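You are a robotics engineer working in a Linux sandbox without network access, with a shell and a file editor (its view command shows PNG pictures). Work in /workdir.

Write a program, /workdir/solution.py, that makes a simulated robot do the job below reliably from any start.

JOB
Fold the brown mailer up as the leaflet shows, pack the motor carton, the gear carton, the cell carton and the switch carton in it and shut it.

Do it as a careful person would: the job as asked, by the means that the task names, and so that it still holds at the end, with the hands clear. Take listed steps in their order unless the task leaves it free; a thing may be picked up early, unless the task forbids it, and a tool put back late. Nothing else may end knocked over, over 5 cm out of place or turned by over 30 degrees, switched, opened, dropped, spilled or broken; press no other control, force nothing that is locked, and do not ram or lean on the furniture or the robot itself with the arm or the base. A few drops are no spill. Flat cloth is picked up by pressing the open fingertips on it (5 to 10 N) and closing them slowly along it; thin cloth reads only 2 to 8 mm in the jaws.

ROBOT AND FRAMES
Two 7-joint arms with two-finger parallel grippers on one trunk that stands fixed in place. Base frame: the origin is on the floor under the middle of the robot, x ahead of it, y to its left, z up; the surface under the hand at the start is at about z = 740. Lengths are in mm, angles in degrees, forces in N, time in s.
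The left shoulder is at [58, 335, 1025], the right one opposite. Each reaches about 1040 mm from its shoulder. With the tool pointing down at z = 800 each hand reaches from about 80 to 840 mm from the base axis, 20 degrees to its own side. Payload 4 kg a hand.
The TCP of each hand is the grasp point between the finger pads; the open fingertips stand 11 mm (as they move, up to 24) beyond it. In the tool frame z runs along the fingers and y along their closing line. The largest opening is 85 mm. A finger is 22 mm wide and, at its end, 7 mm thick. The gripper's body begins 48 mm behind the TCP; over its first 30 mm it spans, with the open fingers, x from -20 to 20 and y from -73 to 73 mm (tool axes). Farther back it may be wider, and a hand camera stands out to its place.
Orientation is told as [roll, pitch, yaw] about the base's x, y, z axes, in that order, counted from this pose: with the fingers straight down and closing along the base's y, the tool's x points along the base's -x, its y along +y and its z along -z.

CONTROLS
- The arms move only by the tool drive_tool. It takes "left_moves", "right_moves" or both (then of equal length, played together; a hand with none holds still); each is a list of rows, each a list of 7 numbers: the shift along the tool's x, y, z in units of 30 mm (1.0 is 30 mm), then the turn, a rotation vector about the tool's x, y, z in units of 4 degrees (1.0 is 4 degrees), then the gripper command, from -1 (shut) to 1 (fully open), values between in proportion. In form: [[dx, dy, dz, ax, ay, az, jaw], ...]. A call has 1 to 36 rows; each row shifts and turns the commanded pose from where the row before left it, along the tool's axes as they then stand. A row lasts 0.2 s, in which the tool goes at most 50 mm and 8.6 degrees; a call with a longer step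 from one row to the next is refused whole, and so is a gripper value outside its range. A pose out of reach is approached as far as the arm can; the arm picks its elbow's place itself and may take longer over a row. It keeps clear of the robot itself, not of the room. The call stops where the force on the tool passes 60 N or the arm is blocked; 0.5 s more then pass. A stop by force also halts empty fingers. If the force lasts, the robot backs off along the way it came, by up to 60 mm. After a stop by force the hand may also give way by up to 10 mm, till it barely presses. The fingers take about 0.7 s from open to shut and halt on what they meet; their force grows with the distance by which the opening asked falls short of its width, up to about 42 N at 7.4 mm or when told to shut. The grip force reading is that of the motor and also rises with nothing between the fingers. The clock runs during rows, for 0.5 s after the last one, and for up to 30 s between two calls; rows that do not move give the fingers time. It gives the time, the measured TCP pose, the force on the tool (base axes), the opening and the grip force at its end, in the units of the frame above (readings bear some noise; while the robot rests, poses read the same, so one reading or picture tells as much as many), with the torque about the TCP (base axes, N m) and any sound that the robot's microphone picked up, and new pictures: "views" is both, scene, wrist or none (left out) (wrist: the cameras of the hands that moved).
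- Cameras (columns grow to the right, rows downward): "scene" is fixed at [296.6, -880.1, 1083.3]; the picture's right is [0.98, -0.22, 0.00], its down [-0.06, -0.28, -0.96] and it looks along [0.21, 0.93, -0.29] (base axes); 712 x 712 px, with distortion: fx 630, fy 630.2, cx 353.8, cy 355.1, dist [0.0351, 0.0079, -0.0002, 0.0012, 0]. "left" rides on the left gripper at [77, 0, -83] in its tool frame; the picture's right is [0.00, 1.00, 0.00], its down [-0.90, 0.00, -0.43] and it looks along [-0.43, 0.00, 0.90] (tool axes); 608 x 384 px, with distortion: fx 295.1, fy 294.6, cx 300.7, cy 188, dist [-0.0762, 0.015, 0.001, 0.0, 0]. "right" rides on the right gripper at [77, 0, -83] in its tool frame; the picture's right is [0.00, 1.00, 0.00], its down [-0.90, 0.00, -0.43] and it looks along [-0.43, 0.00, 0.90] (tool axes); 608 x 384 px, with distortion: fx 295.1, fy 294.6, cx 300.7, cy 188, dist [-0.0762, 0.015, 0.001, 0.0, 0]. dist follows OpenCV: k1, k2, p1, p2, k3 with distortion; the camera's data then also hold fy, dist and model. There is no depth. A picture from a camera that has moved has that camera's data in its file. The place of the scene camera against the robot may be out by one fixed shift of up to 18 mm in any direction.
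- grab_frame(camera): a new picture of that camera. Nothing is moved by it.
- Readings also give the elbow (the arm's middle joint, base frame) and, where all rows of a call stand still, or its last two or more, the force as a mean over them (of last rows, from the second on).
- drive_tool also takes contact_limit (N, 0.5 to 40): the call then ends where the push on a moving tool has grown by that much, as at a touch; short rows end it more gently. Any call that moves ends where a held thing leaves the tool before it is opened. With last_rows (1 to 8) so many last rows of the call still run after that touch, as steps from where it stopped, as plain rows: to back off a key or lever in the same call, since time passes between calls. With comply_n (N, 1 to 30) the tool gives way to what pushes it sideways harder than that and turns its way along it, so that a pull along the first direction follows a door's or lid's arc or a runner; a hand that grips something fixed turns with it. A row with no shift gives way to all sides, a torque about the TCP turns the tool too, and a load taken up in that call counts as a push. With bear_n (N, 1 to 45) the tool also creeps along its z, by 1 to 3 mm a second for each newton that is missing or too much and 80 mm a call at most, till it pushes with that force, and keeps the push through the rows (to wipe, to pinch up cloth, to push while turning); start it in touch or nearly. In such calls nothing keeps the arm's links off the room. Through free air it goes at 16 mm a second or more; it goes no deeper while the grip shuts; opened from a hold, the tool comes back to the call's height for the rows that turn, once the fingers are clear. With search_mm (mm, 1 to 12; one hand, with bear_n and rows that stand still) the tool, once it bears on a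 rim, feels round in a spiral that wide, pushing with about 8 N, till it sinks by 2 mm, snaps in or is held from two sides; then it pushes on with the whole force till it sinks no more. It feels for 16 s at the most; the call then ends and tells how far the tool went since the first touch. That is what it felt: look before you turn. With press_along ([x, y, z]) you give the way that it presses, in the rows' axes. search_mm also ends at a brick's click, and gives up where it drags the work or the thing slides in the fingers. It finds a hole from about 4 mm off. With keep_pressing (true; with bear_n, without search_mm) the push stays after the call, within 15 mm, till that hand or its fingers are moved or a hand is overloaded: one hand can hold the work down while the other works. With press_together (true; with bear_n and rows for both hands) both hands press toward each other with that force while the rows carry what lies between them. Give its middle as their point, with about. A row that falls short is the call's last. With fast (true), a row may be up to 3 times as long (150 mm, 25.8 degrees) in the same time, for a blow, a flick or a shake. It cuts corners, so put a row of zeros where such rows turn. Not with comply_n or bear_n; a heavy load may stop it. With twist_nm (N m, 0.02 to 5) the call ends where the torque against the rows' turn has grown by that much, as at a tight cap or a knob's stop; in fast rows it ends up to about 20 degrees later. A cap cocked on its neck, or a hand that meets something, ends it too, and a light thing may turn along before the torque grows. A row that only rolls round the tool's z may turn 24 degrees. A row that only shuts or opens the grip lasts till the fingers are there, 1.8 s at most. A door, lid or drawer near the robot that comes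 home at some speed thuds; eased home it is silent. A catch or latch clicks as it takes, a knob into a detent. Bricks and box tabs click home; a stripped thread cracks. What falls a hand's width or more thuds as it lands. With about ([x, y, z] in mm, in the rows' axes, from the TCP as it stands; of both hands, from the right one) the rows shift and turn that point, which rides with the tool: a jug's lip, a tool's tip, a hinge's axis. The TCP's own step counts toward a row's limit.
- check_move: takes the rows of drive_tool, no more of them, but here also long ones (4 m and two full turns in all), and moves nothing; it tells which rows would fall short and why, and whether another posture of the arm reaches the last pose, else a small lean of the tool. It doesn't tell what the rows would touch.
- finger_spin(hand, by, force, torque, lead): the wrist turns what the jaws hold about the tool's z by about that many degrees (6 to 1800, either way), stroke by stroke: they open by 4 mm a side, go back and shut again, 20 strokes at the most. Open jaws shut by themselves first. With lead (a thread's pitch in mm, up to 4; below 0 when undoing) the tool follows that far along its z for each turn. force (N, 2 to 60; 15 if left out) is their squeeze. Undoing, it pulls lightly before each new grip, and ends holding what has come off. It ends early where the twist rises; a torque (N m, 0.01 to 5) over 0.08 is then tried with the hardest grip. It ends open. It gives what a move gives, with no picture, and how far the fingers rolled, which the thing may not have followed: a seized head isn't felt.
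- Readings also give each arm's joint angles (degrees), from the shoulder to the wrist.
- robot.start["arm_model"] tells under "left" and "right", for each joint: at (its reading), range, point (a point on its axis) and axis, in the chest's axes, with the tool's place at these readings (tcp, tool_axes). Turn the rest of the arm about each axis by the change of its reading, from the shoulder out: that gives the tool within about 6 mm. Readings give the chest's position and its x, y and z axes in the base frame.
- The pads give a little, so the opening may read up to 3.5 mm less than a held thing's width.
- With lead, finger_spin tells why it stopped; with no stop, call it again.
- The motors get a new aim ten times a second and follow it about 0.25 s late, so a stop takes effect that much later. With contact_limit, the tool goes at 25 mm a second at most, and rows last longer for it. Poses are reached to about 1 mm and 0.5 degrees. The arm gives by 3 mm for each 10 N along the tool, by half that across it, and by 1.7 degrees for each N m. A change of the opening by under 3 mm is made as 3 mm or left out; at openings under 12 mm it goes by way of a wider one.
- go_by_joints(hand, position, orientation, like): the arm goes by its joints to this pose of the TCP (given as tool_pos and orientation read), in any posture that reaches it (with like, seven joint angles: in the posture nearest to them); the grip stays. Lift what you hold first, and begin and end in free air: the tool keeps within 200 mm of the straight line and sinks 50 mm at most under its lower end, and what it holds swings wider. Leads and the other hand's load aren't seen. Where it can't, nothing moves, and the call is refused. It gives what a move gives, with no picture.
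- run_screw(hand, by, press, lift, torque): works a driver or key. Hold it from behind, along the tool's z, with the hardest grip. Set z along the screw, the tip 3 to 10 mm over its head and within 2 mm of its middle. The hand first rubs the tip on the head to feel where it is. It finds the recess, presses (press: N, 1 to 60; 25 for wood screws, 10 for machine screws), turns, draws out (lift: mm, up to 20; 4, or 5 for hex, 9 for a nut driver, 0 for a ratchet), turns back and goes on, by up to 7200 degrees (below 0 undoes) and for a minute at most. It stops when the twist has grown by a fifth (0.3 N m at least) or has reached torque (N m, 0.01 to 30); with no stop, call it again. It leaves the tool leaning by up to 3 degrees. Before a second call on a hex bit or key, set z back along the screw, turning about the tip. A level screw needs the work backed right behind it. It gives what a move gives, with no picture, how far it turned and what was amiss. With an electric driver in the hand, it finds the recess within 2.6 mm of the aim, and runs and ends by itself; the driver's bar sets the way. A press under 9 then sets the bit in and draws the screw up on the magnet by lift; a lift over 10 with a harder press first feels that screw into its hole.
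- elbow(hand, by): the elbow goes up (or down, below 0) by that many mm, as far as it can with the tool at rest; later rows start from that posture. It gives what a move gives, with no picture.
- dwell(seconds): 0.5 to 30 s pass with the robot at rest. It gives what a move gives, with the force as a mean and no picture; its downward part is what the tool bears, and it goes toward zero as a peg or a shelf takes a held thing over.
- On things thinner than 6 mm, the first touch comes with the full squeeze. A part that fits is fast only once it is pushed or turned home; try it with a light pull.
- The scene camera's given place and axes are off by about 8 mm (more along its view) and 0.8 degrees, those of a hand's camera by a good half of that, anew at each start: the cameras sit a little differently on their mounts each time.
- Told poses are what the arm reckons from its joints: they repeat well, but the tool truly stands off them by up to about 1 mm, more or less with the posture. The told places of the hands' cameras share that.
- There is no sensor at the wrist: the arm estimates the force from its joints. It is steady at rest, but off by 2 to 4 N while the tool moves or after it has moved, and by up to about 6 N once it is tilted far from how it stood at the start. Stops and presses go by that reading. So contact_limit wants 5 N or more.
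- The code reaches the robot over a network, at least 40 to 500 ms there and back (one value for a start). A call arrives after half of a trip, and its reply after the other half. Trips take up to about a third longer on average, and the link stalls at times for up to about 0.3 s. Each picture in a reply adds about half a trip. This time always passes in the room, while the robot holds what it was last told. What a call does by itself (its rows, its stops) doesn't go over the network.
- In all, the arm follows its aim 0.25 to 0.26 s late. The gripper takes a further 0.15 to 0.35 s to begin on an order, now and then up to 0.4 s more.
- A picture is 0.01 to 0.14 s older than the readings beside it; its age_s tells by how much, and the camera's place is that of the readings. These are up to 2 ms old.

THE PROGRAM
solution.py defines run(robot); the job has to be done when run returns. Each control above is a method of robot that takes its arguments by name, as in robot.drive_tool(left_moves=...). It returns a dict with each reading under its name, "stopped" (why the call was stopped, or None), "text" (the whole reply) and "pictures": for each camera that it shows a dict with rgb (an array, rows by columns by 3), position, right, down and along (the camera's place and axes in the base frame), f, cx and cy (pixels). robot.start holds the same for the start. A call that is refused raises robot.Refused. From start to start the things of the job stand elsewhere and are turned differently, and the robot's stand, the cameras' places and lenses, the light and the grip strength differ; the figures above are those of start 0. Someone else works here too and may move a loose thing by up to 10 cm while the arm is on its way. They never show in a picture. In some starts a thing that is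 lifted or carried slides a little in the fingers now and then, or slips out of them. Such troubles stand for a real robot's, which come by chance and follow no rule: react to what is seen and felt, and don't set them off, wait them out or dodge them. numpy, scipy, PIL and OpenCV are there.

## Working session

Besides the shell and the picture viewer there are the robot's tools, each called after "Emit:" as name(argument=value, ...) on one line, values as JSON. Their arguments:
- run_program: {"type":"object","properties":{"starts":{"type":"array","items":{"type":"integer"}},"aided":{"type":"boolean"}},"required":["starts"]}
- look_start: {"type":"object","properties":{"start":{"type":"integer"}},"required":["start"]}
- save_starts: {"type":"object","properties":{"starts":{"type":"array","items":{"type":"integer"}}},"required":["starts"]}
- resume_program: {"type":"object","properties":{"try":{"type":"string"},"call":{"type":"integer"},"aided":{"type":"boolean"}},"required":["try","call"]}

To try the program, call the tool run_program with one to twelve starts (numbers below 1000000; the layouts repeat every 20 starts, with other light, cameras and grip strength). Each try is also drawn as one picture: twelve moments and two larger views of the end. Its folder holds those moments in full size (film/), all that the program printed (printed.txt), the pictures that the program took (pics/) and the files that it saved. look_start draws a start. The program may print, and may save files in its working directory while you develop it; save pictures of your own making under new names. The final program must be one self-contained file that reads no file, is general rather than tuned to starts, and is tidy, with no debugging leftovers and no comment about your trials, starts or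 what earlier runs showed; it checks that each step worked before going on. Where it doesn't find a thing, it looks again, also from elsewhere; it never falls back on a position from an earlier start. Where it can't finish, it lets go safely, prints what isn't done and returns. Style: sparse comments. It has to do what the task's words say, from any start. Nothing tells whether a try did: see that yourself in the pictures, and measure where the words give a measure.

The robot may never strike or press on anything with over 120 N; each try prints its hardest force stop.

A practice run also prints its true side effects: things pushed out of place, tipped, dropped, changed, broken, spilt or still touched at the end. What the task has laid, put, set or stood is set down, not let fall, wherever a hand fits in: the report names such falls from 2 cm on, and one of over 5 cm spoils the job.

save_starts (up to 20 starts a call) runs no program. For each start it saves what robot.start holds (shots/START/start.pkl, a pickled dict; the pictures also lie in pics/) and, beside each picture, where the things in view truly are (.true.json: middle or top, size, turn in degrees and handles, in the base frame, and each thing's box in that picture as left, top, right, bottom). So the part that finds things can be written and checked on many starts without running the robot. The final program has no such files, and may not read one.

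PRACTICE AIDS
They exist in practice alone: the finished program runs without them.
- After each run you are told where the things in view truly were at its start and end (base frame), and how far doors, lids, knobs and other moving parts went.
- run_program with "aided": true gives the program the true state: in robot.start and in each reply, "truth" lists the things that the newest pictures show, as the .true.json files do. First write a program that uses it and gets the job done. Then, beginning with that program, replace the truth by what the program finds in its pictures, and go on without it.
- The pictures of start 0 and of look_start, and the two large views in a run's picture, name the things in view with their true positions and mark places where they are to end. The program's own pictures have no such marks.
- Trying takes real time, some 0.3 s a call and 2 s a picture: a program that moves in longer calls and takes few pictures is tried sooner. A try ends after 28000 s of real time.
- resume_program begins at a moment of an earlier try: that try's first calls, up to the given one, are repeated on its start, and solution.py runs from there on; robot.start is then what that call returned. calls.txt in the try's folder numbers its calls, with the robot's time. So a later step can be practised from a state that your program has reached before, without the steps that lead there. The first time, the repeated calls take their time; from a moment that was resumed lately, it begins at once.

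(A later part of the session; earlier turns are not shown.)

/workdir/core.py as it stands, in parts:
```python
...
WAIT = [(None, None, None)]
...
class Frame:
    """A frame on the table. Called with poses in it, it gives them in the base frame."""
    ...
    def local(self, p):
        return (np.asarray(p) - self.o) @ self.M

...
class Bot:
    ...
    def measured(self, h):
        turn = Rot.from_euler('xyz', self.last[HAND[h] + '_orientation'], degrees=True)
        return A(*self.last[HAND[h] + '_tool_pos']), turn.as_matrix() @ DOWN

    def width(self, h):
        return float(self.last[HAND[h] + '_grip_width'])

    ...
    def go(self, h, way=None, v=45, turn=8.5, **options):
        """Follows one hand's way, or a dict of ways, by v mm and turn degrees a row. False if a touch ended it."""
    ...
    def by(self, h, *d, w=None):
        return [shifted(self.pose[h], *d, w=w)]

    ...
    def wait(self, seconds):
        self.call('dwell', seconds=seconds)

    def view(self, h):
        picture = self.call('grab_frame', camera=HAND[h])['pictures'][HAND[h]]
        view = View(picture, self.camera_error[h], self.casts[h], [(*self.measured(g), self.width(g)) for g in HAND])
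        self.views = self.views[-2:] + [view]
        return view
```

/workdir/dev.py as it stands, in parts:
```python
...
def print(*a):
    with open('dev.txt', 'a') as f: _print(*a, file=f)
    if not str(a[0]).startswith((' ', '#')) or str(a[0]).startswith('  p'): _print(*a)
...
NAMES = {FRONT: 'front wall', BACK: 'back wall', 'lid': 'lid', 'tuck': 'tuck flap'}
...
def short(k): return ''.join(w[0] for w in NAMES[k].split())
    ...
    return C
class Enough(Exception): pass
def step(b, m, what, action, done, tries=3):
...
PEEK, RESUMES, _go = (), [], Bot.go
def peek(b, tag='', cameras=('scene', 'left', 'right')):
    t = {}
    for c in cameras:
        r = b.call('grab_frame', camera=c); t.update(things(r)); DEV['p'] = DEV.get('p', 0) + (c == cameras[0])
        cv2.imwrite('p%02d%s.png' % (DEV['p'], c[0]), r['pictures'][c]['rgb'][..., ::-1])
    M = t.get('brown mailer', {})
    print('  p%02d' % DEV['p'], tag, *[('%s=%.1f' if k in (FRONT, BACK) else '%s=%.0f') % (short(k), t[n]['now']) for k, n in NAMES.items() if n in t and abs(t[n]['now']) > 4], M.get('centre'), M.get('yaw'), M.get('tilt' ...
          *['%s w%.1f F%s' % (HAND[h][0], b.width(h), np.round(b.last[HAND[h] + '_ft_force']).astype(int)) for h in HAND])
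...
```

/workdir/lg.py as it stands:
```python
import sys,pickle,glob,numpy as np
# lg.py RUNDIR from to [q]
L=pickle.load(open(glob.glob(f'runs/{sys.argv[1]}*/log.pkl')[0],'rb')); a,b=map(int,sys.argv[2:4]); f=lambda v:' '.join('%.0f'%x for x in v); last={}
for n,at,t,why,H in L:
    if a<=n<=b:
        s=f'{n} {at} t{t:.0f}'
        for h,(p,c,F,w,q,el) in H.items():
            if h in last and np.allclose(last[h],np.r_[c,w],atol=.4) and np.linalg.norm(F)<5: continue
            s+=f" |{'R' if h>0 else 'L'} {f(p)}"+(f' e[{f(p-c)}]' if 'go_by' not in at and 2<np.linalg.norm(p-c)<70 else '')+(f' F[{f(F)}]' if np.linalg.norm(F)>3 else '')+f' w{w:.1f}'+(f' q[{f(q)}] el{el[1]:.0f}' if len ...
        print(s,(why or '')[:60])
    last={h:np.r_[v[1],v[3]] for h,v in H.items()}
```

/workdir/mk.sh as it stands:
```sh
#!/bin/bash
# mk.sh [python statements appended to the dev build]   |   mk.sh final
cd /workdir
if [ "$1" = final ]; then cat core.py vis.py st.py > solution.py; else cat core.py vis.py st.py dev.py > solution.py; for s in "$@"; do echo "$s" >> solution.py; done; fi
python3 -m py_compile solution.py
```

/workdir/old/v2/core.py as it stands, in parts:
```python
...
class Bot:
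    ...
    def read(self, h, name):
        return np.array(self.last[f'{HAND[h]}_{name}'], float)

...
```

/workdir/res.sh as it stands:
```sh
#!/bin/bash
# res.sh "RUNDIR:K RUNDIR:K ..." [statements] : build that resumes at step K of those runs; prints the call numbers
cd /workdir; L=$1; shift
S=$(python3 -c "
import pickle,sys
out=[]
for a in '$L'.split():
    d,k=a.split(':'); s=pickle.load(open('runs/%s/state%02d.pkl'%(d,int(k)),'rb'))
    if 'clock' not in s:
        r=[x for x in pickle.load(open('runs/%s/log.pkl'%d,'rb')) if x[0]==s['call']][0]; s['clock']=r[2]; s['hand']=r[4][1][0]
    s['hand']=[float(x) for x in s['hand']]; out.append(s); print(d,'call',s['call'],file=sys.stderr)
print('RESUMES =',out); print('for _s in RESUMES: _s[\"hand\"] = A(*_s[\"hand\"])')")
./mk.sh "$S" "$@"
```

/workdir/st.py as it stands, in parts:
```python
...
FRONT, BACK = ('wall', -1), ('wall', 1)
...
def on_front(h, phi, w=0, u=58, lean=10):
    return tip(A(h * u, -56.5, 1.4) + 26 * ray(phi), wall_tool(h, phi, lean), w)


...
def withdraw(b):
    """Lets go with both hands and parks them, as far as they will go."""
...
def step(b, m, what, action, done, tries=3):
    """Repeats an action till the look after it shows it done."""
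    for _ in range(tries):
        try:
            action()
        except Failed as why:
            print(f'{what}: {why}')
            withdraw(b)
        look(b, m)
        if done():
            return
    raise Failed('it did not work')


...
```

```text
truly, at the end (base frame, mm): brown mailer middle [485.0, -7.0, 741.0], turned -78.0 degrees; motor carton middle [493.0, 455.0, 755.0], turned 173.0 degrees; brown mailer inside top [489.0, -6.0, 743.0], turned -78.0 degrees; gear carton middle [468.0, -333.0, 754.0], turned 129.0 degrees; cell carton middle [537.0, -278.0, 753.0], turned 125.0 degrees; switch carton middle [488.0, 368.0, 753.0], turned 177.0 degrees; brown mailer right lid wing middle [563.0, -91.0, 855.0], turned to -1.4 degrees (shut 90.0, open 0.0); brown mailer tuck flap middle [546.0, 5.0, 935.0], turned to 0.5 degrees (shut 90.0, open 0.0); brown mailer right wall top middle [502.0, -91.0, 800.0], turned to 86.4 degrees (shut 90.0, open 0.0); white kit tray middle [502.0, -306.0, 745.0], turned 129.0 degrees; white kit tray middle [490.0, 411.0, 745.0], turned 177.0 degrees; brown mailer left lid wing middle [523.0, 101.0, 855.0], turned to 0.4 degrees (shut 90.0, open 0.0); brown mailer left inner wall middle [452.0, 152.0, 798.0], turned to 1.1 degrees (shut 90.0, open 0.0); brown mailer right outer wall middle [503.0, -94.0, 771.0], turned to 89.5 degrees (shut 90.0, open 0.0); brown mailer right inner wall middle [501.0, -87.0, 771.0], turned to 92.9 degrees (shut 90.0, open 0.0); brown mailer right back ear middle [533.0, -84.0, 770.0], turned to 89.5 degrees (shut 90.0, open 0.0)
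truly, parts that move: brown mailer right inner wall turns from 90 (shut) to 0 (open) degrees: 0 at the start, 0 to 100.7 on the way, 92.9 at the end; brown mailer right wall top turns from 90 (shut) to 0 (open) degrees: 0 at the start, 0 to 99 on the way, 86.4 at the end; brown mailer right outer wall turns from 90 (shut) to 0 (open) degrees: -0 at the start, -2.7 to 93.2 on the way, 89.5 at the end; brown mailer right front ear turns from 90 (shut) to 0 (open) degrees: -0 at the start, -0 to 144.3 on the way, 89.5 at the end; brown mailer left inner wall turns from 90 (shut) to 0 (open) degrees: 0 at the start, 0 to 6.8 on the way, 1.1 at the end; brown mailer left wall top turns from 90 (shut) to 0 (open) degrees: 0 at the start, -0.1 to 9.4 on the way, 1.1 at the end; brown mailer left back ear turns from 90 (shut) to 0 (open) degrees: 0 at the start, 0 to 132.6 on the way, 83.9 at the end; brown mailer right back ear turns from 90 (shut) to 0 (open) degrees: 0 at the start, -1.6 to 129.5 on the way, 89.5 at the end
  p01 phi 88.5 fw=90.7 bw=89.2 lbe=90 lfe=90 low=38 [485.0, -9.0, 742.0] -78.0  r w65.5 F[ 0  0 -1] l w2.9 F[-1  0  1]
end t 361.1 calls 125 clicks 2

start 97: the program ran to its end; ended at 692 s after 216 calls; force stops 0; side effects: none; picture: runs/057_start97/film.png
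truly, at the start (base frame, mm): brown mailer middle [387.0, 61.0, 741.0], turned -74.0 degrees; motor carton middle [511.0, 379.0, 755.0], turned 61.0 degrees; brown mailer inside top [390.0, 62.0, 743.0], turned -74.0 degrees; gear carton middle [357.0, -368.0, 754.0], turned 167.0 degrees; cell carton middle [376.0, -282.0, 753.0], turned 163.0 degrees; switch carton middle [432.0, 416.0, 753.0], turned 65.0 degrees; brown mailer left back ear middle [437.0, 190.0, 741.0], turned to 0.0 degrees (shut 90.0, open 0.0); brown mailer left lid wing middle [523.0, 203.0, 741.0], turned to 0.0 degrees (shut 90.0, open 0.0); white kit tray middle [471.0, 397.0, 745.0], turned 65.0 degrees; brown mailer left inner wall middle [337.0, 236.0, 741.0], turned to 0.0 degrees (shut 90.0, open 0.0); brown mailer left wall top middle [345.0, 205.0, 741.0], turned to 0.0 degrees (shut 90.0, open 0.0); brown mailer left outer wall middle [354.0, 174.0, 741.0], turned to -0.0 degrees (shut 90.0, open 0.0); brown mailer right inner wall middle [437.0, -113.0, 741.0], turned to 0.0 degrees (shut 90.0, open 0.0); brown mailer right wall top middle [428.0, -83.0, 741.0], turned to 0.0 degrees (shut 90.0, open 0.0); brown mailer lid middle [549.0, 108.0, 741.0], turned to -0.0 degrees (shut 90.0, open 0.0); brown mailer right outer wall middle [419.0, -52.0, 741.0], turned to -0.0 degrees (shut 90.0, open 0.0)
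truly, at the end (base frame, mm): brown mailer middle [483.0, -3.0, 741.0], turned -78.0 degrees; motor carton middle [511.0, 379.0, 755.0], turned 61.0 degrees; brown mailer inside top [487.0, -2.0, 743.0], turned -78.0 degrees; gear carton middle [357.0, -368.0, 754.0], turned 167.0 degrees; cell carton middle [376.0, -282.0, 753.0], turned 163.0 degrees; switch carton middle [432.0, 416.0, 753.0], turned 65.0 degrees; brown mailer right lid wing middle [583.0, -81.0, 853.0], turned to -1.4 degrees (shut 90.0, open 0.0); brown mailer right inner wall middle [504.0, -101.0, 804.0], turned to 65.7 degrees (shut 90.0, open 0.0); brown mailer right wall top middle [510.0, -127.0, 789.0], turned to 41.3 degrees (shut 90.0, open 0.0); white kit tray middle [471.0, 397.0, 745.0], turned 65.0 degrees; brown mailer right front ear middle [455.0, -102.0, 777.0], turned to 75.8 degrees (shut 90.0, open 0.0); brown mailer left inner wall middle [448.0, 153.0, 801.0], turned to 0.9 degrees (shut 90.0, open 0.0); brown mailer left lid wing middle [540.0, 110.0, 853.0], turned to 0.4 degrees (shut 90.0, open 0.0); brown mailer tuck flap middle [578.0, 18.0, 930.0], turned to 0.1 degrees (shut 90.0, open 0.0); white kit tray middle [366.0, -325.0, 745.0], turned 167.0 degrees; brown mailer right outer wall middle [506.0, -108.0, 763.0], turned to 48.6 degrees (shut 90.0, open 0.0)
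truly, parts that move: brown mailer left back ear turns from 90 (shut) to 0 (open) degrees: 0 at the start, 0 to 131.8 on the way, 72 at the end; brown mailer left lid wing turns from 90 (shut) to 0 (open) degrees: 0 at the start, 0 to 0.6 on the way, 0.4 at the end; brown mailer left inner wall turns from 90 (shut) to 0 (open) degrees: 0 at the start, 0 to 7.7 on the way, 0.9 at the end; brown mailer left wall top turns from 90 (shut) to 0 (open) degrees: 0 at the start, 0 to 10.2 on the way, 0.8 at the end; brown mailer left outer wall turns from 90 (shut) to 0 (open) degrees: -0 at the start, -0 to 93.7 on the way, 39.1 at the end; brown mailer right inner wall turns from 90 (shut) to 0 (open) degrees: 0 at the start, 0 to 110.7 on the way, 65.7 at the end; brown mailer right wall top turns from 90 (shut) to 0 (open) degrees: 0 at the start, 0 to 75.6 on the way, 41.3 at the end; brown mailer lid turns from 90 (shut) to 0 (open) degrees: -0 at the start, -7.3 to 5.8 on the way, -1.3 at the end
  p01 phi 88.5 fw=91.6 bw=89.0 lbe=90 lfe=90 low=39 [484.0, -5.0, 742.0] -78.0  r w66.1 F[1 1 0] l w2.9 F[ 0 -1 -1]
  p02 phi 90.0 fw=90.0 bw=88.2 riw=50 lbe=90 lfe=90 low=39 [484.0, -5.0, 742.0] -78.0  r w66.1 F[0 1 0] l w2.9 F[ 1  1 -2]
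  p03 phi 88.5 fw=89.1 bw=87.8 riw=54 lbe=90 lfe=90 low=39 [484.0, -4.0, 742.0] -78.0  r w65.5 F[0 1 0] l w2.9 F[ 0 -1 -1]
Not done (it did not work): locking the right side, locking the left side, packing the motor carton, packing the gear carton, packing the cell carton, packing the switch carton, bending the flaps, putting the wings in, shutting the lid
end t 691.6 calls 216 clicks 0

start 98: the program ran to its end; ended at 358 s after 125 calls; force stops 0; side effects: none; picture: runs/057_start98/film.png
truly, at the start (base frame, mm): brown mailer middle [530.0, -80.0, 741.0], turned -109.0 degrees; motor carton middle [520.0, 336.0, 755.0], turned 168.0 degrees; brown mailer inside top [534.0, -81.0, 743.0], turned -109.0 degrees; gear carton middle [676.0, -392.0, 754.0], turned -108.0 degrees; cell carton middle [592.0, -364.0, 753.0], turned -112.0 degrees; switch carton middle [507.0, 249.0, 753.0], turned 172.0 degrees; brown mailer left inner wall middle [591.0, 92.0, 741.0], turned to 0.0 degrees (shut 90.0, open 0.0); brown mailer left wall top middle [580.0, 62.0, 741.0], turned to 0.0 degrees (shut 90.0, open 0.0); brown mailer left front ear middle [487.0, 52.0, 741.0], turned to -0.0 degrees (shut 90.0, open 0.0); brown mailer left outer wall middle [569.0, 31.0, 741.0], turned to -0.0 degrees (shut 90.0, open 0.0); brown mailer left back ear middle [646.0, -4.0, 741.0], turned to 0.0 degrees (shut 90.0, open 0.0); white kit tray middle [513.0, 292.0, 745.0], turned 172.0 degrees; brown mailer right inner wall middle [470.0, -251.0, 741.0], turned to 0.0 degrees (shut 90.0, open 0.0); brown mailer front wall middle [450.0, -51.0, 741.0], turned to 0.0 degrees (shut 90.0, open 0.0); brown mailer right wall top middle [480.0, -221.0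, 741.0], turned to 0.0 degrees (shut 90.0, open 0.0); brown mailer right back ear middle [573.0, -211.0, 741.0], turned to 0.0 degrees (shut 90.0, open 0.0)
truly, at the end (base frame, mm): brown mailer middle [485.0, -42.0, 741.0], turned -78.0 degrees; motor carton middle [520.0, 336.0, 755.0], turned 168.0 degrees; brown mailer inside top [489.0, -41.0, 743.0], turned -78.0 degrees; gear carton middle [676.0, -392.0, 754.0], turned -108.0 degrees; cell carton middle [592.0, -364.0, 753.0], turned -112.0 degrees; switch carton middle [507.0, 249.0, 753.0], turned 172.0 degrees; brown mailer left lid wing middle [523.0, 67.0, 855.0], turned to 0.5 degrees (shut 90.0, open 0.0); brown mailer left inner wall middle [450.0, 116.0, 799.0], turned to 1.1 degrees (shut 90.0, open 0.0); white kit tray middle [513.0, 292.0, 745.0], turned 172.0 degrees; brown mailer right lid wing middle [565.0, -125.0, 855.0], turned to -1.4 degrees (shut 90.0, open 0.0); brown mailer tuck flap middle [547.0, -28.0, 934.0], turned to 0.1 degrees (shut 90.0, open 0.0); brown mailer left wall top middle [456.0, 92.0, 779.0], turned to 1.0 degrees (shut 90.0, open 0.0); brown mailer right wall top middle [503.0, -125.0, 800.0], turned to 87.0 degrees (shut 90.0, open 0.0); white kit tray middle [634.0, -378.0, 745.0], turned -108.0 degrees; brown mailer left outer wall middle [461.0, 67.0, 759.0], turned to 37.4 degrees (shut 90.0, open 0.0); brown mailer left back ear middle [498.0, 51.0, 770.0], turned to 83.5 degrees (shut 90.0, open 0.0)
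truly, parts that move: brown mailer left inner wall turns from 90 (shut) to 0 (open) degrees: 0 at the start, 0 to 7.3 on the way, 1.1 at the end; brown mailer left wall top turns from 90 (shut) to 0 (open) degrees: 0 at the start, 0 to 8.2 on the way, 1 at the end; brown mailer left front ear turns from 90 (shut) to 0 (open) degrees: -0 at the start, -0 to 140.7 on the way, 86.5 at the end; brown mailer left outer wall turns from 90 (shut) to 0 (open) degrees: -0 at the start, -0 to 92.6 on the way, 37.4 at the end; brown mailer left back ear turns from 90 (shut) to 0 (open) degrees: 0 at the start, 0 to 130 on the way, 83.5 at the end; brown mailer right inner wall turns from 90 (shut) to 0 (open) degrees: 0 at the start, 0 to 100 on the way, 92.3 at the end; brown mailer front wall turns from 90 (shut) to 0 (open) degrees: 0 at the start, -22.7 to 107.5 on the way, 91 at the end; brown mailer right wall top turns from 90 (shut) to 0 (open) degrees: 0 at the start, 0 to 98.9 on the way, 87 at the end
  p01 phi 89.2 fw=91.4 bw=88.9 lbe=90 lfe=90 low=38 [486.0, -44.0, 742.0] -78.0  r w65.2 F[ 0  1 -1] l w2.8 F[1 0 0]
end t 358.5 calls 125 clicks 2

start 99: the program ran to its end; ended at 379 s after 126 calls; force stops 0; side effects: none; picture: runs/057_start99/film.png
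truly, at the start (base frame, mm): brown mailer middle [356.0, -63.0, 741.0], turned -68.0 degrees; motor carton middle [369.0, 284.0, 755.0], turned 118.0 degrees; brown mailer inside top [360.0, -61.0, 743.0], turned -68.0 degrees; gear carton middle [336.0, -443.0, 754.0], turned 161.0 degrees; cell carton middle [365.0, -360.0, 753.0], turned 157.0 degrees; switch carton middle [295.0, 238.0, 753.0], turned 122.0 degrees; brown mailer left lid wing middle [478.0, 92.0, 741.0], turned to 0.0 degrees (shut 90.0, open 0.0); brown mailer tuck flap middle [588.0, 31.0, 741.0], turned to -0.0 degrees (shut 90.0, open 0.0); brown mailer lid middle [514.0, 1.0, 741.0], turned to -0.0 degrees (shut 90.0, open 0.0); brown mailer left back ear middle [393.0, 71.0, 741.0], turned to 0.0 degrees (shut 90.0, open 0.0); brown mailer back wall middle [436.0, -31.0, 741.0], turned to -0.0 degrees (shut 90.0, open 0.0); brown mailer right lid wing middle [551.0, -90.0, 741.0], turned to 0.0 degrees (shut 90.0, open 0.0); mailer leaflet middle [793.0, 4.0, 873.0], turned -99.0 degrees; brown mailer right back ear middle [476.0, -133.0, 741.0], turned to 0.0 degrees (shut 90.0, open 0.0); brown mailer left outer wall middle [312.0, 46.0, 741.0], turned to -0.0 degrees (shut 90.0, open 0.0); brown mailer right inner wall middle [425.0, -231.0, 741.0], turned to 0.0 degrees (shut 90.0, open 0.0)
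truly, at the end (base frame, mm): brown mailer middle [483.0, -43.0, 741.0], turned -78.0 degrees; motor carton middle [369.0, 284.0, 755.0], turned 118.0 degrees; brown mailer inside top [487.0, -42.0, 743.0], turned -78.0 degrees; gear carton middle [336.0, -443.0, 754.0], turned 161.0 degrees; cell carton middle [365.0, -360.0, 753.0], turned 157.0 degrees; switch carton middle [295.0, 238.0, 753.0], turned 122.0 degrees; brown mailer left lid wing middle [521.0, 66.0, 855.0], turned to 0.5 degrees (shut 90.0, open 0.0); brown mailer left inner wall middle [449.0, 114.0, 800.0], turned to 1.1 degrees (shut 90.0, open 0.0); brown mailer right lid wing middle [563.0, -126.0, 855.0], turned to -1.4 degrees (shut 90.0, open 0.0); brown mailer left wall top middle [454.0, 90.0, 780.0], turned to 1.0 degrees (shut 90.0, open 0.0); brown mailer tuck flap middle [546.0, -30.0, 934.0], turned to 0.1 degrees (shut 90.0, open 0.0); white kit tray middle [350.0, -401.0, 745.0], turned 161.0 degrees; white kit tray middle [332.0, 261.0, 745.0], turned 122.0 degrees; brown mailer right wall top middle [501.0, -127.0, 800.0], turned to 84.7 degrees (shut 90.0, open 0.0); brown mailer left outer wall middle [459.0, 65.0, 760.0], turned to 38.3 degrees (shut 90.0, open 0.0); brown mailer left back ear middle [496.0, 49.0, 770.0], turned to 83.5 degrees (shut 90.0, open 0.0)
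truly, parts that move: brown mailer left lid wing turns from 90 (shut) to 0 (open) degrees: 0 at the start, 0 to 0.7 on the way, 0.5 at the end; brown mailer tuck flap turns from 90 (shut) to 0 (open) degrees: -0 at the start, -0 to 0.1 on the way, 0.1 at the end; brown mailer lid turns from 90 (shut) to 0 (open) degrees: -0 at the start, -6.9 to 7.2 on the way, -1.3 at the end; brown mailer left back ear turns from 90 (shut) to 0 (open) degrees: 0 at the start, 0 to 132.5 on the way, 83.5 at the end; brown mailer back wall turns from 90 (shut) to 0 (open) degrees: -0 at the start, -0 to 139.1 on the way, 88.6 at the end; brown mailer right lid wing turns from 90 (shut) to 0 (open) degrees: 0 at the start, -1.5 to 0.2 on the way, -1.4 at the end; brown mailer right back ear turns from 90 (shut) to 0 (open) degrees: 0 at the start, -1.8 to 127.9 on the way, 89.5 at the end; brown mailer left outer wall turns from 90 (shut) to 0 (open) degrees: -0 at the start, -0 to 93.2 on the way, 38.3 at the end
  p01 phi 89.2 fw=91.4 bw=88.7 lbe=90 lfe=90 low=39 [485.0, -45.0, 742.0] -78.0  r w65.2 F[1 2 0] l w2.8 F[ 2 -1  0]
end t 378.9 calls 126 clicks 2

start 106: the program ran to its end; ended at 414 s after 125 calls; force stops 0; side effects: none; picture: runs/057_start106/film.png
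truly, at the start (base frame, mm): brown mailer middle [524.0, 138.0, 741.0], turned -69.0 degrees; motor carton middle [551.0, 405.0, 755.0], turned -47.0 degrees; brown mailer inside top [528.0, 139.0, 743.0], turned -69.0 degrees; gear carton middle [529.0, -212.0, 754.0], turned -19.0 degrees; cell carton middle [501.0, -295.0, 753.0], turned -23.0 degrees; switch carton middle [611.0, 470.0, 753.0], turned -43.0 degrees; white kit tray middle [515.0, -253.0, 745.0], turned -19.0 degrees; brown mailer right inner wall middle [587.0, -32.0, 741.0], turned to 0.0 degrees (shut 90.0, open 0.0); brown mailer left inner wall middle [460.0, 308.0, 741.0], turned to 0.0 degrees (shut 90.0, open 0.0); brown mailer right wall top middle [576.0, -2.0, 741.0], turned to 0.0 degrees (shut 90.0, open 0.0); brown mailer right front ear middle [483.0, 6.0, 741.0], turned to -0.0 degrees (shut 90.0, open 0.0); brown mailer left wall top middle [471.0, 278.0, 741.0], turned to 0.0 degrees (shut 90.0, open 0.0); white kit tray middle [581.0, 437.0, 745.0], turned -43.0 degrees; brown mailer left back ear middle [564.0, 270.0, 741.0], turned to 0.0 degrees (shut 90.0, open 0.0); brown mailer left outer wall middle [483.0, 248.0, 741.0], turned to -0.0 degrees (shut 90.0, open 0.0); brown mailer right outer wall middle [565.0, 28.0, 741.0], turned to -0.0 degrees (shut 90.0, open 0.0)
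truly, at the end (base frame, mm): brown mailer middle [485.0, 29.0, 741.0], turned -78.0 degrees; motor carton middle [551.0, 405.0, 755.0], turned -47.0 degrees; brown mailer inside top [489.0, 30.0, 743.0], turned -78.0 degrees; gear carton middle [529.0, -212.0, 754.0], turned -19.0 degrees; cell carton middle [501.0, -295.0, 753.0], turned -23.0 degrees; switch carton middle [611.0, 470.0, 753.0], turned -43.0 degrees; brown mailer right lid wing middle [565.0, -54.0, 855.0], turned to -1.4 degrees (shut 90.0, open 0.0); brown mailer tuck flap middle [548.0, 42.0, 934.0], turned to 0.2 degrees (shut 90.0, open 0.0); brown mailer right wall top middle [503.0, -54.0, 800.0], turned to 84.1 degrees (shut 90.0, open 0.0); white kit tray middle [515.0, -253.0, 745.0], turned -19.0 degrees; brown mailer left lid wing middle [523.0, 138.0, 855.0], turned to 0.5 degrees (shut 90.0, open 0.0); brown mailer left inner wall middle [451.0, 186.0, 800.0], turned to 1.1 degrees (shut 90.0, open 0.0); brown mailer right front ear middle [472.0, -61.0, 769.0], turned to 89.5 degrees (shut 90.0, open 0.0); brown mailer right outer wall middle [503.0, -58.0, 771.0], turned to 89.5 degrees (shut 90.0, open 0.0); white kit tray middle [581.0, 437.0, 745.0], turned -43.0 degrees; brown mailer right inner wall middle [502.0, -51.0, 772.0], turned to 95.2 degrees (shut 90.0, open 0.0)
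truly, parts that move: brown mailer right inner wall turns from 90 (shut) to 0 (open) degrees: 0 at the start, 0 to 100.7 on the way, 95.2 at the end; brown mailer left inner wall turns from 90 (shut) to 0 (open) degrees: 0 at the start, 0 to 6.1 on the way, 1.1 at the end; brown mailer right wall top turns from 90 (shut) to 0 (open) degrees: 0 at the start, 0 to 99.1 on the way, 84.1 at the end; brown mailer right front ear turns from 90 (shut) to 0 (open) degrees: -0 at the start, -0 to 143.1 on the way, 89.5 at the end; brown mailer left wall top turns from 90 (shut) to 0 (open) degrees: 0 at the start, 0 to 8.7 on the way, 1 at the end; brown mailer left back ear turns from 90 (shut) to 0 (open) degrees: 0 at the start, 0 to 130.3 on the way, 83.5 at the end; brown mailer left outer wall turns from 90 (shut) to 0 (open) degrees: -0 at the start, -0 to 93.2 on the way, 38.1 at the end; brown mailer right outer wall turns from 90 (shut) to 0 (open) degrees: -0 at the start, -2.7 to 93.1 on the way, 89.5 at the end
  p01 phi 88.5 fw=91.2 bw=88.8 lbe=90 lfe=90 low=39 [485.0, 26.0, 742.0] -78.0  r w66.4 F[1 1 1] l w2.9 F[ 0  0 -2]
end t 413.8 calls 125 clicks 2
```

```bash
cd /workdir
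python3 - <<'E'
s=open('st.py').read()
s=s.replace("""    except Failed as why:
        withdraw(b)
        print(f'Not done""","""    except Exception as why:
        withdraw(b)
        print(f'Not done""")
open('st.py','w').write(s)
s=open('dev.py').read()
s=s.replace("class Enough(Exception)","class Enough(BaseException)")
open('dev.py','w').write(s)
E
grep -h "v00[3-9]" runs/057_*/dev.txt | cut -c1-70 | head -40
cat > w/e2.py <<'E'
STOP_AFTER = 4
_square = square
def square(b, m, h):
    _square(b, m, h)
    peek(b, 'clamped', ('left', 'right'))
E
./res.sh "052_start86:4" "$(cat w/e2.py)"
```

```text
  v003 523 138 -69.7 ag 0.88 err [-0.6 -0.3] -0.7 tilt 0 
  v003 523 137 -69.6 ag 0.89 err [-0.5 -0.7] -0.6 tilt 0 
  v007 524 137 -69.5 ag 0.86 err [-0.3 -1. ] -0.5 tilt 0 
  v009 488 76 -89.1 ag 0.92 err [ 0.5 -0.9] -0.1 tilt 0 fw=60 bw=72 l=
  v003 433 17 -113.6 ag 0.87 err [-1.2 -1.4] 0.4 tilt 0 
  v003 433 16 -113.3 ag 0.88 err [-1.4 -2.2] 0.7 tilt 0 
  v007 433 16 -113.2 ag 0.87 err [-1.4 -2.3] 0.8 tilt 0 
  v009 488 -33 -88.2 ag 0.92 err [-0.6 -1.1] 0.8 tilt 0 fw=59 bw=74 l=
  v003 504 4 -47.5 ag 0.88 err [ 1.4 -1.3] 1.5 tilt 0 
  v003 504 4 -47.8 ag 0.87 err [ 0.5 -0.8] 1.2 tilt 0 
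  v007 503 5 -47.7 ag 0.91 err [ 0.1 -0.4] 1.3 tilt 0 
  v009 487 48 -87.5 ag 0.94 err [ 0.  -0.4] 0.5 tilt 0 fw=59 bw=72 l=-
  v003 342 42 -60.2 ag 0.82 err [ 0.2 -2.4] 0.8 tilt 0 
  v003 342 42 -60.3 ag 0.83 err [-0.1 -1.8] 0.7 tilt 0 
  v007 342 42 -60.2 ag 0.89 err [-0.  -1.7] 0.8 tilt 0 
  v009 488 4 -88.3 ag 0.87 err [ 0.9 -0.3] 0.7 tilt 0 fw=59 bw=73 l=-3
  v003 555 -32 -94.9 ag 0.90 err [-2.7  1.3] 0.1 tilt 0 
  v003 555 -32 -95.0 ag 0.90 err [-2.6  1.1] -0.0 tilt 0 
  v007 555 -32 -94.9 ag 0.91 err [-2.5  0.9] 0.1 tilt 0 
  v009 485 -45 -88.6 ag 0.83 err [-2.   1.8] -0.6 tilt 0 fw=59 bw=73 l
  v003 490 116 -71.8 ag 0.84 err [-0.8  0.6] 0.2 tilt 0 
  v003 490 115 -71.5 ag 0.86 err [-1.1  0. ] 0.5 tilt 0 
  v007 490 115 -71.4 ag 0.89 err [-1. -0.] 0.6 tilt 0 
  v009 487 73 -88.3 ag 0.91 err [0.1 0.3] -0.3 tilt 0 fw=59 bw=73 l=-3
  v003 476 4 -76.7 ag 0.80 err [-0.4 -1.1] 0.3 tilt 0 
  v003 475 4 -76.9 ag 0.81 err [-0.9 -0.6] 0.1 tilt 0 
  v007 475 5 -76.8 ag 0.88 err [-1.  -0.3] 0.2 tilt 0 
  v009 489 39 -88.2 ag 0.90 err [-0.4 -0.4] -0.2 tilt 0 fw=59 bw=72 l=
  v003 385 62 -74.3 ag 0.84 err [-1.8  0.9] -0.3 tilt 0 
  v003 385 61 -73.9 ag 0.86 err [-1.7 -0.3] 0.1 tilt 0 
  v007 385 60 -73.8 ag 0.92 err [-1.5 -0.5] 0.2 tilt 0 
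  v009 488 45 -88.7 ag 0.89 err [-0.5 -0.3] 0.3 tilt 0 fw=60 bw=73 l=-
  v003 529 -79 -109.0 ag 0.87 err [-0.9  0.6] 0.0 tilt 0 
  v003 529 -79 -108.9 ag 0.88 err [-1.2  0.7] 0.1 tilt 0 
  v007 529 -79 -108.8 ag 0.91 err [-1.1  0.8] 0.2 tilt 0 
  v009 487 -47 -88.3 ag 0.92 err [-0.8 -0.1] 0.7 tilt 0 fw=59 bw=72 l=
  v003 356 -64 -67.6 ag 0.88 err [ 0.1 -0.5] 0.4 tilt 0 
  v003 356 -64 -67.5 ag 0.86 err [-0.2 -0.7] 0.5 tilt 0 
  v007 356 -64 -67.5 ag 0.89 err [-0.2 -0.7] 0.5 tilt 0 
  v009 487 -47 -88.3 ag 0.87 err [-0.5  0.1] 0.7 tilt 0 fw=59 bw=73 l=
052_start86 call 90
```

Emit:
resume_program(try="052_start86", call=90, aided=true)

```text
start 86: the program ran to its end; ended at 503 s after 78 calls; force stops 0; side effects: none; picture: runs/058_start86/film.png
truly, at the start (base frame, mm): brown mailer middle [524.0, 138.0, 741.0], turned -69.0 degrees; motor carton middle [551.0, 405.0, 755.0], turned -47.0 degrees; brown mailer inside top [528.0, 139.0, 743.0], turned -69.0 degrees; gear carton middle [529.0, -212.0, 754.0], turned -19.0 degrees; cell carton middle [501.0, -295.0, 753.0], turned -23.0 degrees; switch carton middle [611.0, 470.0, 753.0], turned -43.0 degrees; brown mailer left inner wall middle [460.0, 308.0, 741.0], turned to 0.0 degrees (shut 90.0, open 0.0); brown mailer right front ear middle [483.0, 6.0, 741.0], turned to -0.0 degrees (shut 90.0, open 0.0); brown mailer left wall top middle [471.0, 278.0, 741.0], turned to 0.0 degrees (shut 90.0, open 0.0); brown mailer left outer wall middle [483.0, 248.0, 741.0], turned to -0.0 degrees (shut 90.0, open 0.0); brown mailer left back ear middle [564.0, 270.0, 741.0], turned to 0.0 degrees (shut 90.0, open 0.0); brown mailer right inner wall middle [587.0, -32.0, 741.0],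 turned to 0.0 degrees (shut 90.0, open 0.0); white kit tray middle [515.0, -253.0, 745.0], turned -19.0 degrees; brown mailer right wall top middle [576.0, -2.0, 741.0], turned to 0.0 degrees (shut 90.0, open 0.0); brown mailer left front ear middle [406.0, 211.0, 741.0], turned to -0.0 degrees (shut 90.0, open 0.0); white kit tray middle [581.0, 437.0, 745.0], turned -43.0 degrees
truly, at the end (base frame, mm): brown mailer middle [483.0, 26.0, 741.0], turned -78.0 degrees; motor carton middle [551.0, 405.0, 755.0], turned -47.0 degrees; brown mailer inside top [487.0, 27.0, 743.0], turned -78.0 degrees; gear carton middle [529.0, -212.0, 754.0], turned -19.0 degrees; cell carton middle [501.0, -295.0, 753.0], turned -23.0 degrees; switch carton middle [611.0, 470.0, 753.0], turned -43.0 degrees; brown mailer right lid wing middle [562.0, -57.0, 855.0], turned to -1.4 degrees (shut 90.0, open 0.0); brown mailer tuck flap middle [542.0, 39.0, 935.0], turned to 0.1 degrees (shut 90.0, open 0.0); brown mailer right wall top middle [502.0, -57.0, 800.0], turned to 78.9 degrees (shut 90.0, open 0.0); white kit tray middle [515.0, -253.0, 745.0], turned -19.0 degrees; brown mailer left lid wing middle [519.0, 135.0, 855.0], turned to 0.4 degrees (shut 90.0, open 0.0); brown mailer left inner wall middle [449.0, 185.0, 799.0], turned to 1.0 degrees (shut 90.0, open 0.0); brown mailer right front ear middle [470.0, -64.0, 770.0], turned to 89.5 degrees (shut 90.0, open 0.0); brown mailer right outer wall middle [502.0, -60.0, 771.0], turned to 89.6 degrees (shut 90.0, open 0.0); brown mailer right inner wall middle [501.0, -53.0, 772.0], turned to 100.2 degrees (shut 90.0, open 0.0); white kit tray middle [581.0, 437.0, 745.0], turned -43.0 degrees
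truly, parts that move: brown mailer left inner wall turns from 90 (shut) to 0 (open) degrees: 0 at the start, 0 to 7.5 on the way, 1 at the end; brown mailer right front ear turns from 90 (shut) to 0 (open) degrees: -0 at the start, -0 to 145.2 on the way, 89.5 at the end; brown mailer left wall top turns from 90 (shut) to 0 (open) degrees: 0 at the start, 0 to 9.7 on the way, 0.9 at the end; brown mailer left outer wall turns from 90 (shut) to 0 (open) degrees: -0 at the start, -0 to 93.6 on the way, 37 at the end; brown mailer left back ear turns from 90 (shut) to 0 (open) degrees: 0 at the start, 0 to 134.5 on the way, 84.7 at the end; brown mailer right inner wall turns from 90 (shut) to 0 (open) degrees: 0 at the start, 0 to 109.4 on the way, 100.2 at the end; brown mailer right wall top turns from 90 (shut) to 0 (open) degrees: 0 at the start, 0 to 79.5 on the way, 78.9 at the end; brown mailer left front ear turns from 90 (shut) to 0 (open) degrees: -0 at the start, -0 to 145.5 on the way, 82 at the end
  p01 clamped fw=92.4 bw=88.9 lbe=90 lfe=90 low=39 [484.0, 25.0, 742.0] -78.0  r w65.2 F[-1  0  0] l w2.8 F[-1 -1  1]
  p02 clamped fw=87.8 bw=89.8 riw=50 lbe=90 lfe=90 low=39 [484.0, 25.0, 742.0] -78.0  r w65.2 F[-1  0 -1] l w2.8 F[-1  1  1]
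end t 502.7 calls 168 clicks 2
```

```bash
cd /workdir; cat runs/058_start86/dev.txt | cut -c1-220; python3 lg.py 058 90 170 | grep "square\|roll" | cut -c1-150
```

```text
#4 lock_first1 call 90 t 261.9
  p01 clamped fw=92.4 bw=88.9 lbe=90 lfe=90 low=39 [484.0, 25.0, 742.0] -78.0  r w65.2 F[-1  0  0] l w2.8 F[-1 -1  1]
  v501 483 25 -77.2 ag 0.96 err [0.5 0.3] -0.2 tilt 0 l=-3/-1 lbe=71/71 lfe=76 low=38 fw=60 bw=80 rbe=37 rfe=80/76 row=46 rwt=44/44 riw=76/64
  p02 clamped fw=87.8 bw=89.8 riw=50 lbe=90 lfe=90 low=39 [484.0, 25.0, 742.0] -78.0  r w65.2 F[-1  0 -1] l w2.8 F[-1  1  1]
  SOUND 156 roll:802 ['heard: click, click']
  v503 484 26 -77.4 ag 0.93 err [ 0.9 -0.4] 0.6 tilt 0 l=-1/-1 lbe=71/85 lfe=76 low=36 fw=88 bw=89 rbe=83 rfe=81 row=90/90 rwt=84/79 riw=94/100
95 square:766 t273 |L 414 73 793 e[-0 -0 2] F[0 3 5] w2.8 
96 square:767 t275 |R 508 -33 874 w66.4 |L 414 73 793 e[-0 -0 2] F[0 2 5] w2.8 
97 square:768 t276 |R 523 -63 824 w66.4 |L 413 73 793 e[-0 -0 2] F[0 2 5] w2.8 
98 square:768 t279 |R 500 -60 813 e[1 0 -10] F[-4 -2 15] w66.0 |L 414 74 793 e[0 -0 2] F[1 2 5] w2.8 
99 square:769 t281 |R 500 -59 813 F[-5 -2 22] w67.2 |L 413 73 793 e[-1 -0 2] F[1 -0 6] w3.2 
100 square:771 t284 |R 500 -59 812 F[-3 0 19] w66.8 |L 381 142 898 w50.0 
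101 square:773 t294 |R 501 -59 811 e[1 0 -2] F[-3 -0 19] w67.7 
102 square:774 t295 |R 501 -59 811 e[1 1 -2] F[-3 -1 20] w67.7 |L 462 110 782 w34.0 
103 square:775 t297 |R 501 -59 811 e[1 0 -2] F[-3 -1 20] w67.7 |L 462 108 783 w3.2 
104 square:779 t298 |R 492 -90 855 e[9 35 -58] w65.2 stopped in row 3 (right hand): the held thing left the tool;
105 square:779 t299 |L 463 107 782 w2.8 
108 roll:792 t310 
109 roll:793 t312 |R 523 -163 793 w0.0 
110 roll:794 t314 |R 508 -92 812 F[0 -3 0] w50.0 
111 roll:795 t321 |R 499 -49 778 w31.2 
112 roll:797 t324 |R 501 -56 781 w15.9 stopped in row 8 (right hand): the held thing left the tool;
113 roll:797 t324 
114 roll:799 t330 |R 502 -57 778 e[0 2 4] F[-2 1 5] w18.8 
115 roll:802 t333 |R 502 -57 778 e[0 2 3] F[-1 2 5] w19.2 
116 roll:802 t337 |R 502 -57 776 e[0 1 3] F[-2 -0 6] w17.2 
117 roll:802 t342 |R 502 -58 772 w15.9 stopped in row 13 (right hand): the held thing left the tool
118 roll:802 t342 
119 roll:802 t347 |R 502 -58 777 F[-1 2 3] w18.4 
120 roll:802 t350 |R 502 -58 773 F[-2 1 3] w16.8 
121 roll:804 t352 |R 501 -58 844 w40.0 
122 roll:806 t353 |R 501 -58 845 w0.0 
123 roll:807 t355 |R 502 -58 831 w0.0 
124 roll:807 t356 |R 501 -58 824 e[-0 0 -7] F[-4 -3 16] w0.0 
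125 roll:808 t357 |R 490 -153 932 e[-0 -1 -9] w0.0 
137 square:766 t407 |L 412 72 793 e[-1 -2 2] F[-0 -2 6] w2.8 
138 square:767 t408 |R 509 -33 873 w66.4 |L 413 72 793 e[-1 -2 2] F[-1 0 6] w2.8 
139 square:768 t409 |R 523 -62 824 w66.4 |L 412 72 793 e[-1 -2 2] F[-0 -0 6] w2.8 
140 square:768 t412 |R 502 -60 812 e[3 0 -11] F[-1 -1 14] w67.2 |L 412 72 793 e[-1 -1 2] F[-1 -0 6] w3.2 
141 square:769 t414 |R 502 -60 812 F[-2 -2 20] w67.7 |L 412 72 793 e[-1 -1 2] F[-0 -0 6] w3.2 
142 square:771 t416 |R 502 -60 811 F[-3 -3 21] w67.7 |L 380 142 898 w50.0 
143 square:773 t424 |R 502 -59 811 F[-2 -2 20] w67.7 
144 square:774 t425 |R 502 -59 811 F[-2 -2 20] w67.7 |L 463 110 781 w34.0 
145 square:775 t428 |R 502 -59 811 F[-2 -2 19] w67.7 |L 463 108 782 F[-2 4 2] w3.2 
146 square:779 t429 |R 493 -89 854 e[8 36 -58] w65.2 stopped in row 3 (right hand): the held thing left the tool;
147 square:779 t430 |L 464 107 782 w2.8 
150 roll:792 t440 
151 roll:793 t442 |R 524 -164 793 w0.0 
152 roll:794 t445 |R 509 -92 813 F[0 -3 2] w52.4 
153 roll:795 t451 |R 500 -49 777 w31.2 
154 roll:797 t453 |R 502 -56 781 w13.6 
155 roll:799 t459 |R 503 -57 778 e[1 2 3] F[-2 3 6] w18.8 
156 roll:802 t462 |R 503 -57 778 e[1 2 3] F[-2 3 6] w18.8 
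157 roll:804 t464 |R 501 -59 845 w39.6 
158 roll:806 t465 |R 502 -59 847 w0.0 
159 roll:807 t466 |R 502 -58 833 w0.0 
160 roll:807 t467 |R 502 -58 825 e[0 0 -6] F[-5 -1 17] w0.0 
161 roll:808 t469 |R 491 -152 932 e[-0 -0 -10] w0.0 
```

```bash
cd /workdir
cat > w/e1.py <<'E'
RESUMES[0].update(call=99, F=(484., 25., -78.))
def step(b, m, *a):
    h, F = 1, Frame(484, 25, -78); m.F = F
    b.pose[-1] = F(on_front(-1, 87.4))[0]
    def pk(tag):
        v = b.view(1); t = v.truth; print('  p', v.name, tag, b.last['clock'], *['%s=%.1f' % (short(k), t[NAMES[k]]['now']) for k in (FRONT, BACK, ('ear', -1, 1), ('ear', 1, 1)) if NAMES[k] in t], F.local(b.measured(1)[0]), b.width(1), b.last['right_ft_force'], b.last['right_torque'])
    pk('held')
    P = on_front(-h, 90, 50)
    b.go(-h, F(P) + WAIT * 2); pk('open')
    for k in range(5):
        b.wait(2); pk('')
    for d in (-1, -1, -1, 1, 1):
        b.go(1, b.by(1, *F.M @ (0, d, 0), w=66) + WAIT, bear_n=20, press_along=(-b.pose[1][1][2]).tolist(), keep_pressing=True); pk(d)
    raise Enough
E
./res.sh "052_start86:4" "$(cat w/e1.py)"
```

```text
052_start86 call 90
```

Emit:
resume_program(try="058_start86", call=9, aided=true)

```text
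start 86: the program ran to its end; ended at 36 s after 8 calls; force stops 0; side effects: none; picture: runs/059_start86/film.png
truly, at the start (base frame, mm): brown mailer middle [524.0, 138.0, 741.0], turned -69.0 degrees; motor carton middle [551.0, 405.0, 755.0], turned -47.0 degrees; brown mailer inside top [528.0, 139.0, 743.0], turned -69.0 degrees; gear carton middle [529.0, -212.0, 754.0], turned -19.0 degrees; cell carton middle [501.0, -295.0, 753.0], turned -23.0 degrees; switch carton middle [611.0, 470.0, 753.0], turned -43.0 degrees; brown mailer left inner wall middle [460.0, 308.0, 741.0], turned to 0.0 degrees (shut 90.0, open 0.0); brown mailer right front ear middle [483.0, 6.0, 741.0], turned to -0.0 degrees (shut 90.0, open 0.0); brown mailer left wall top middle [471.0, 278.0, 741.0], turned to 0.0 degrees (shut 90.0, open 0.0); brown mailer left outer wall middle [483.0, 248.0, 741.0], turned to -0.0 degrees (shut 90.0, open 0.0); brown mailer left back ear middle [564.0, 270.0, 741.0], turned to 0.0 degrees (shut 90.0, open 0.0); brown mailer right inner wall middle [587.0, -32.0, 741.0], turned to 0.0 degrees (shut 90.0, open 0.0); white kit tray middle [515.0, -253.0, 745.0], turned -19.0 degrees; brown mailer right wall top middle [576.0, -2.0, 741.0], turned to 0.0 degrees (shut 90.0, open 0.0); brown mailer left front ear middle [406.0, 211.0, 741.0], turned to -0.0 degrees (shut 90.0, open 0.0); white kit tray middle [581.0, 437.0, 745.0], turned -43.0 degrees
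truly, at the end (base frame, mm): brown mailer middle [524.0, 138.0, 741.0], turned -69.0 degrees; motor carton middle [551.0, 405.0, 755.0], turned -47.0 degrees; brown mailer inside top [528.0, 139.0, 743.0], turned -69.0 degrees; gear carton middle [529.0, -212.0, 754.0], turned -19.0 degrees; cell carton middle [501.0, -295.0, 753.0], turned -23.0 degrees; switch carton middle [611.0, 470.0, 753.0], turned -43.0 degrees; white kit tray middle [515.0, -253.0, 745.0], turned -19.0 degrees; brown mailer left inner wall middle [460.0, 308.0, 741.0], turned to 0.0 degrees (shut 90.0, open 0.0); brown mailer left wall top middle [471.0, 278.0, 741.0], turned to 0.0 degrees (shut 90.0, open 0.0); white kit tray middle [581.0, 437.0, 745.0], turned -43.0 degrees; brown mailer left outer wall middle [483.0, 248.0, 741.0], turned to -0.0 degrees (shut 90.0, open 0.0); brown mailer left back ear middle [564.0, 270.0, 741.0], turned to 0.0 degrees (shut 90.0, open 0.0); brown mailer left front ear middle [406.0, 211.0, 741.0], turned to -0.0 degrees (shut 90.0, open 0.0); brown mailer left lid wing middle [649.0, 290.0, 741.0], turned to 0.0 degrees (shut 90.0, open 0.0); brown mailer right inner wall middle [587.0, -32.0, 741.0], turned to 0.0 degrees (shut 90.0, open 0.0); brown mailer right front ear middle [483.0, 6.0, 741.0], turned to -0.0 degrees (shut 90.0, open 0.0)
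truly, parts that move: brown mailer left inner wall turns from 90 (shut) to 0 (open) degrees: 0 at the start, 0 to 0 on the way, 0 at the end; brown mailer right front ear turns from 90 (shut) to 0 (open) degrees: -0 at the start, -0 to -0 on the way, -0 at the end; brown mailer left wall top turns from 90 (shut) to 0 (open) degrees: 0 at the start, 0 to 0 on the way, 0 at the end; brown mailer left outer wall turns from 90 (shut) to 0 (open) degrees: -0 at the start, -0 to -0 on the way, -0 at the end; brown mailer left back ear turns from 90 (shut) to 0 (open) degrees: 0 at the start, 0 to 0 on the way, 0 at the end; brown mailer right inner wall turns from 90 (shut) to 0 (open) degrees: 0 at the start, 0 to 0 on the way, 0 at the end; brown mailer right wall top turns from 90 (shut) to 0 (open) degrees: 0 at the start, 0 to 0 on the way, 0 at the end; brown mailer left front ear turns from 90 (shut) to 0 (open) degrees: -0 at the start, -0 to -0 on the way, -0 at the end
  p v501 held 23.4 bw=-0.0 rfe=-0.0 [109.1 -12.  301.4] 85.2 [0.4, -2.3, 0.9] [0.0, -0.04, 0.0]
Not done (a hand fell short of its way): raising the front and back walls, folding the left ears in, folding the right ears in, locking the right side, locking the left side, packing the motor carton, packing the gear carton, packing the cell carton, packing the switch carton, bending the flaps, putting the wings in, shutting the lid
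end t 35.7 calls 107 clicks 0
```

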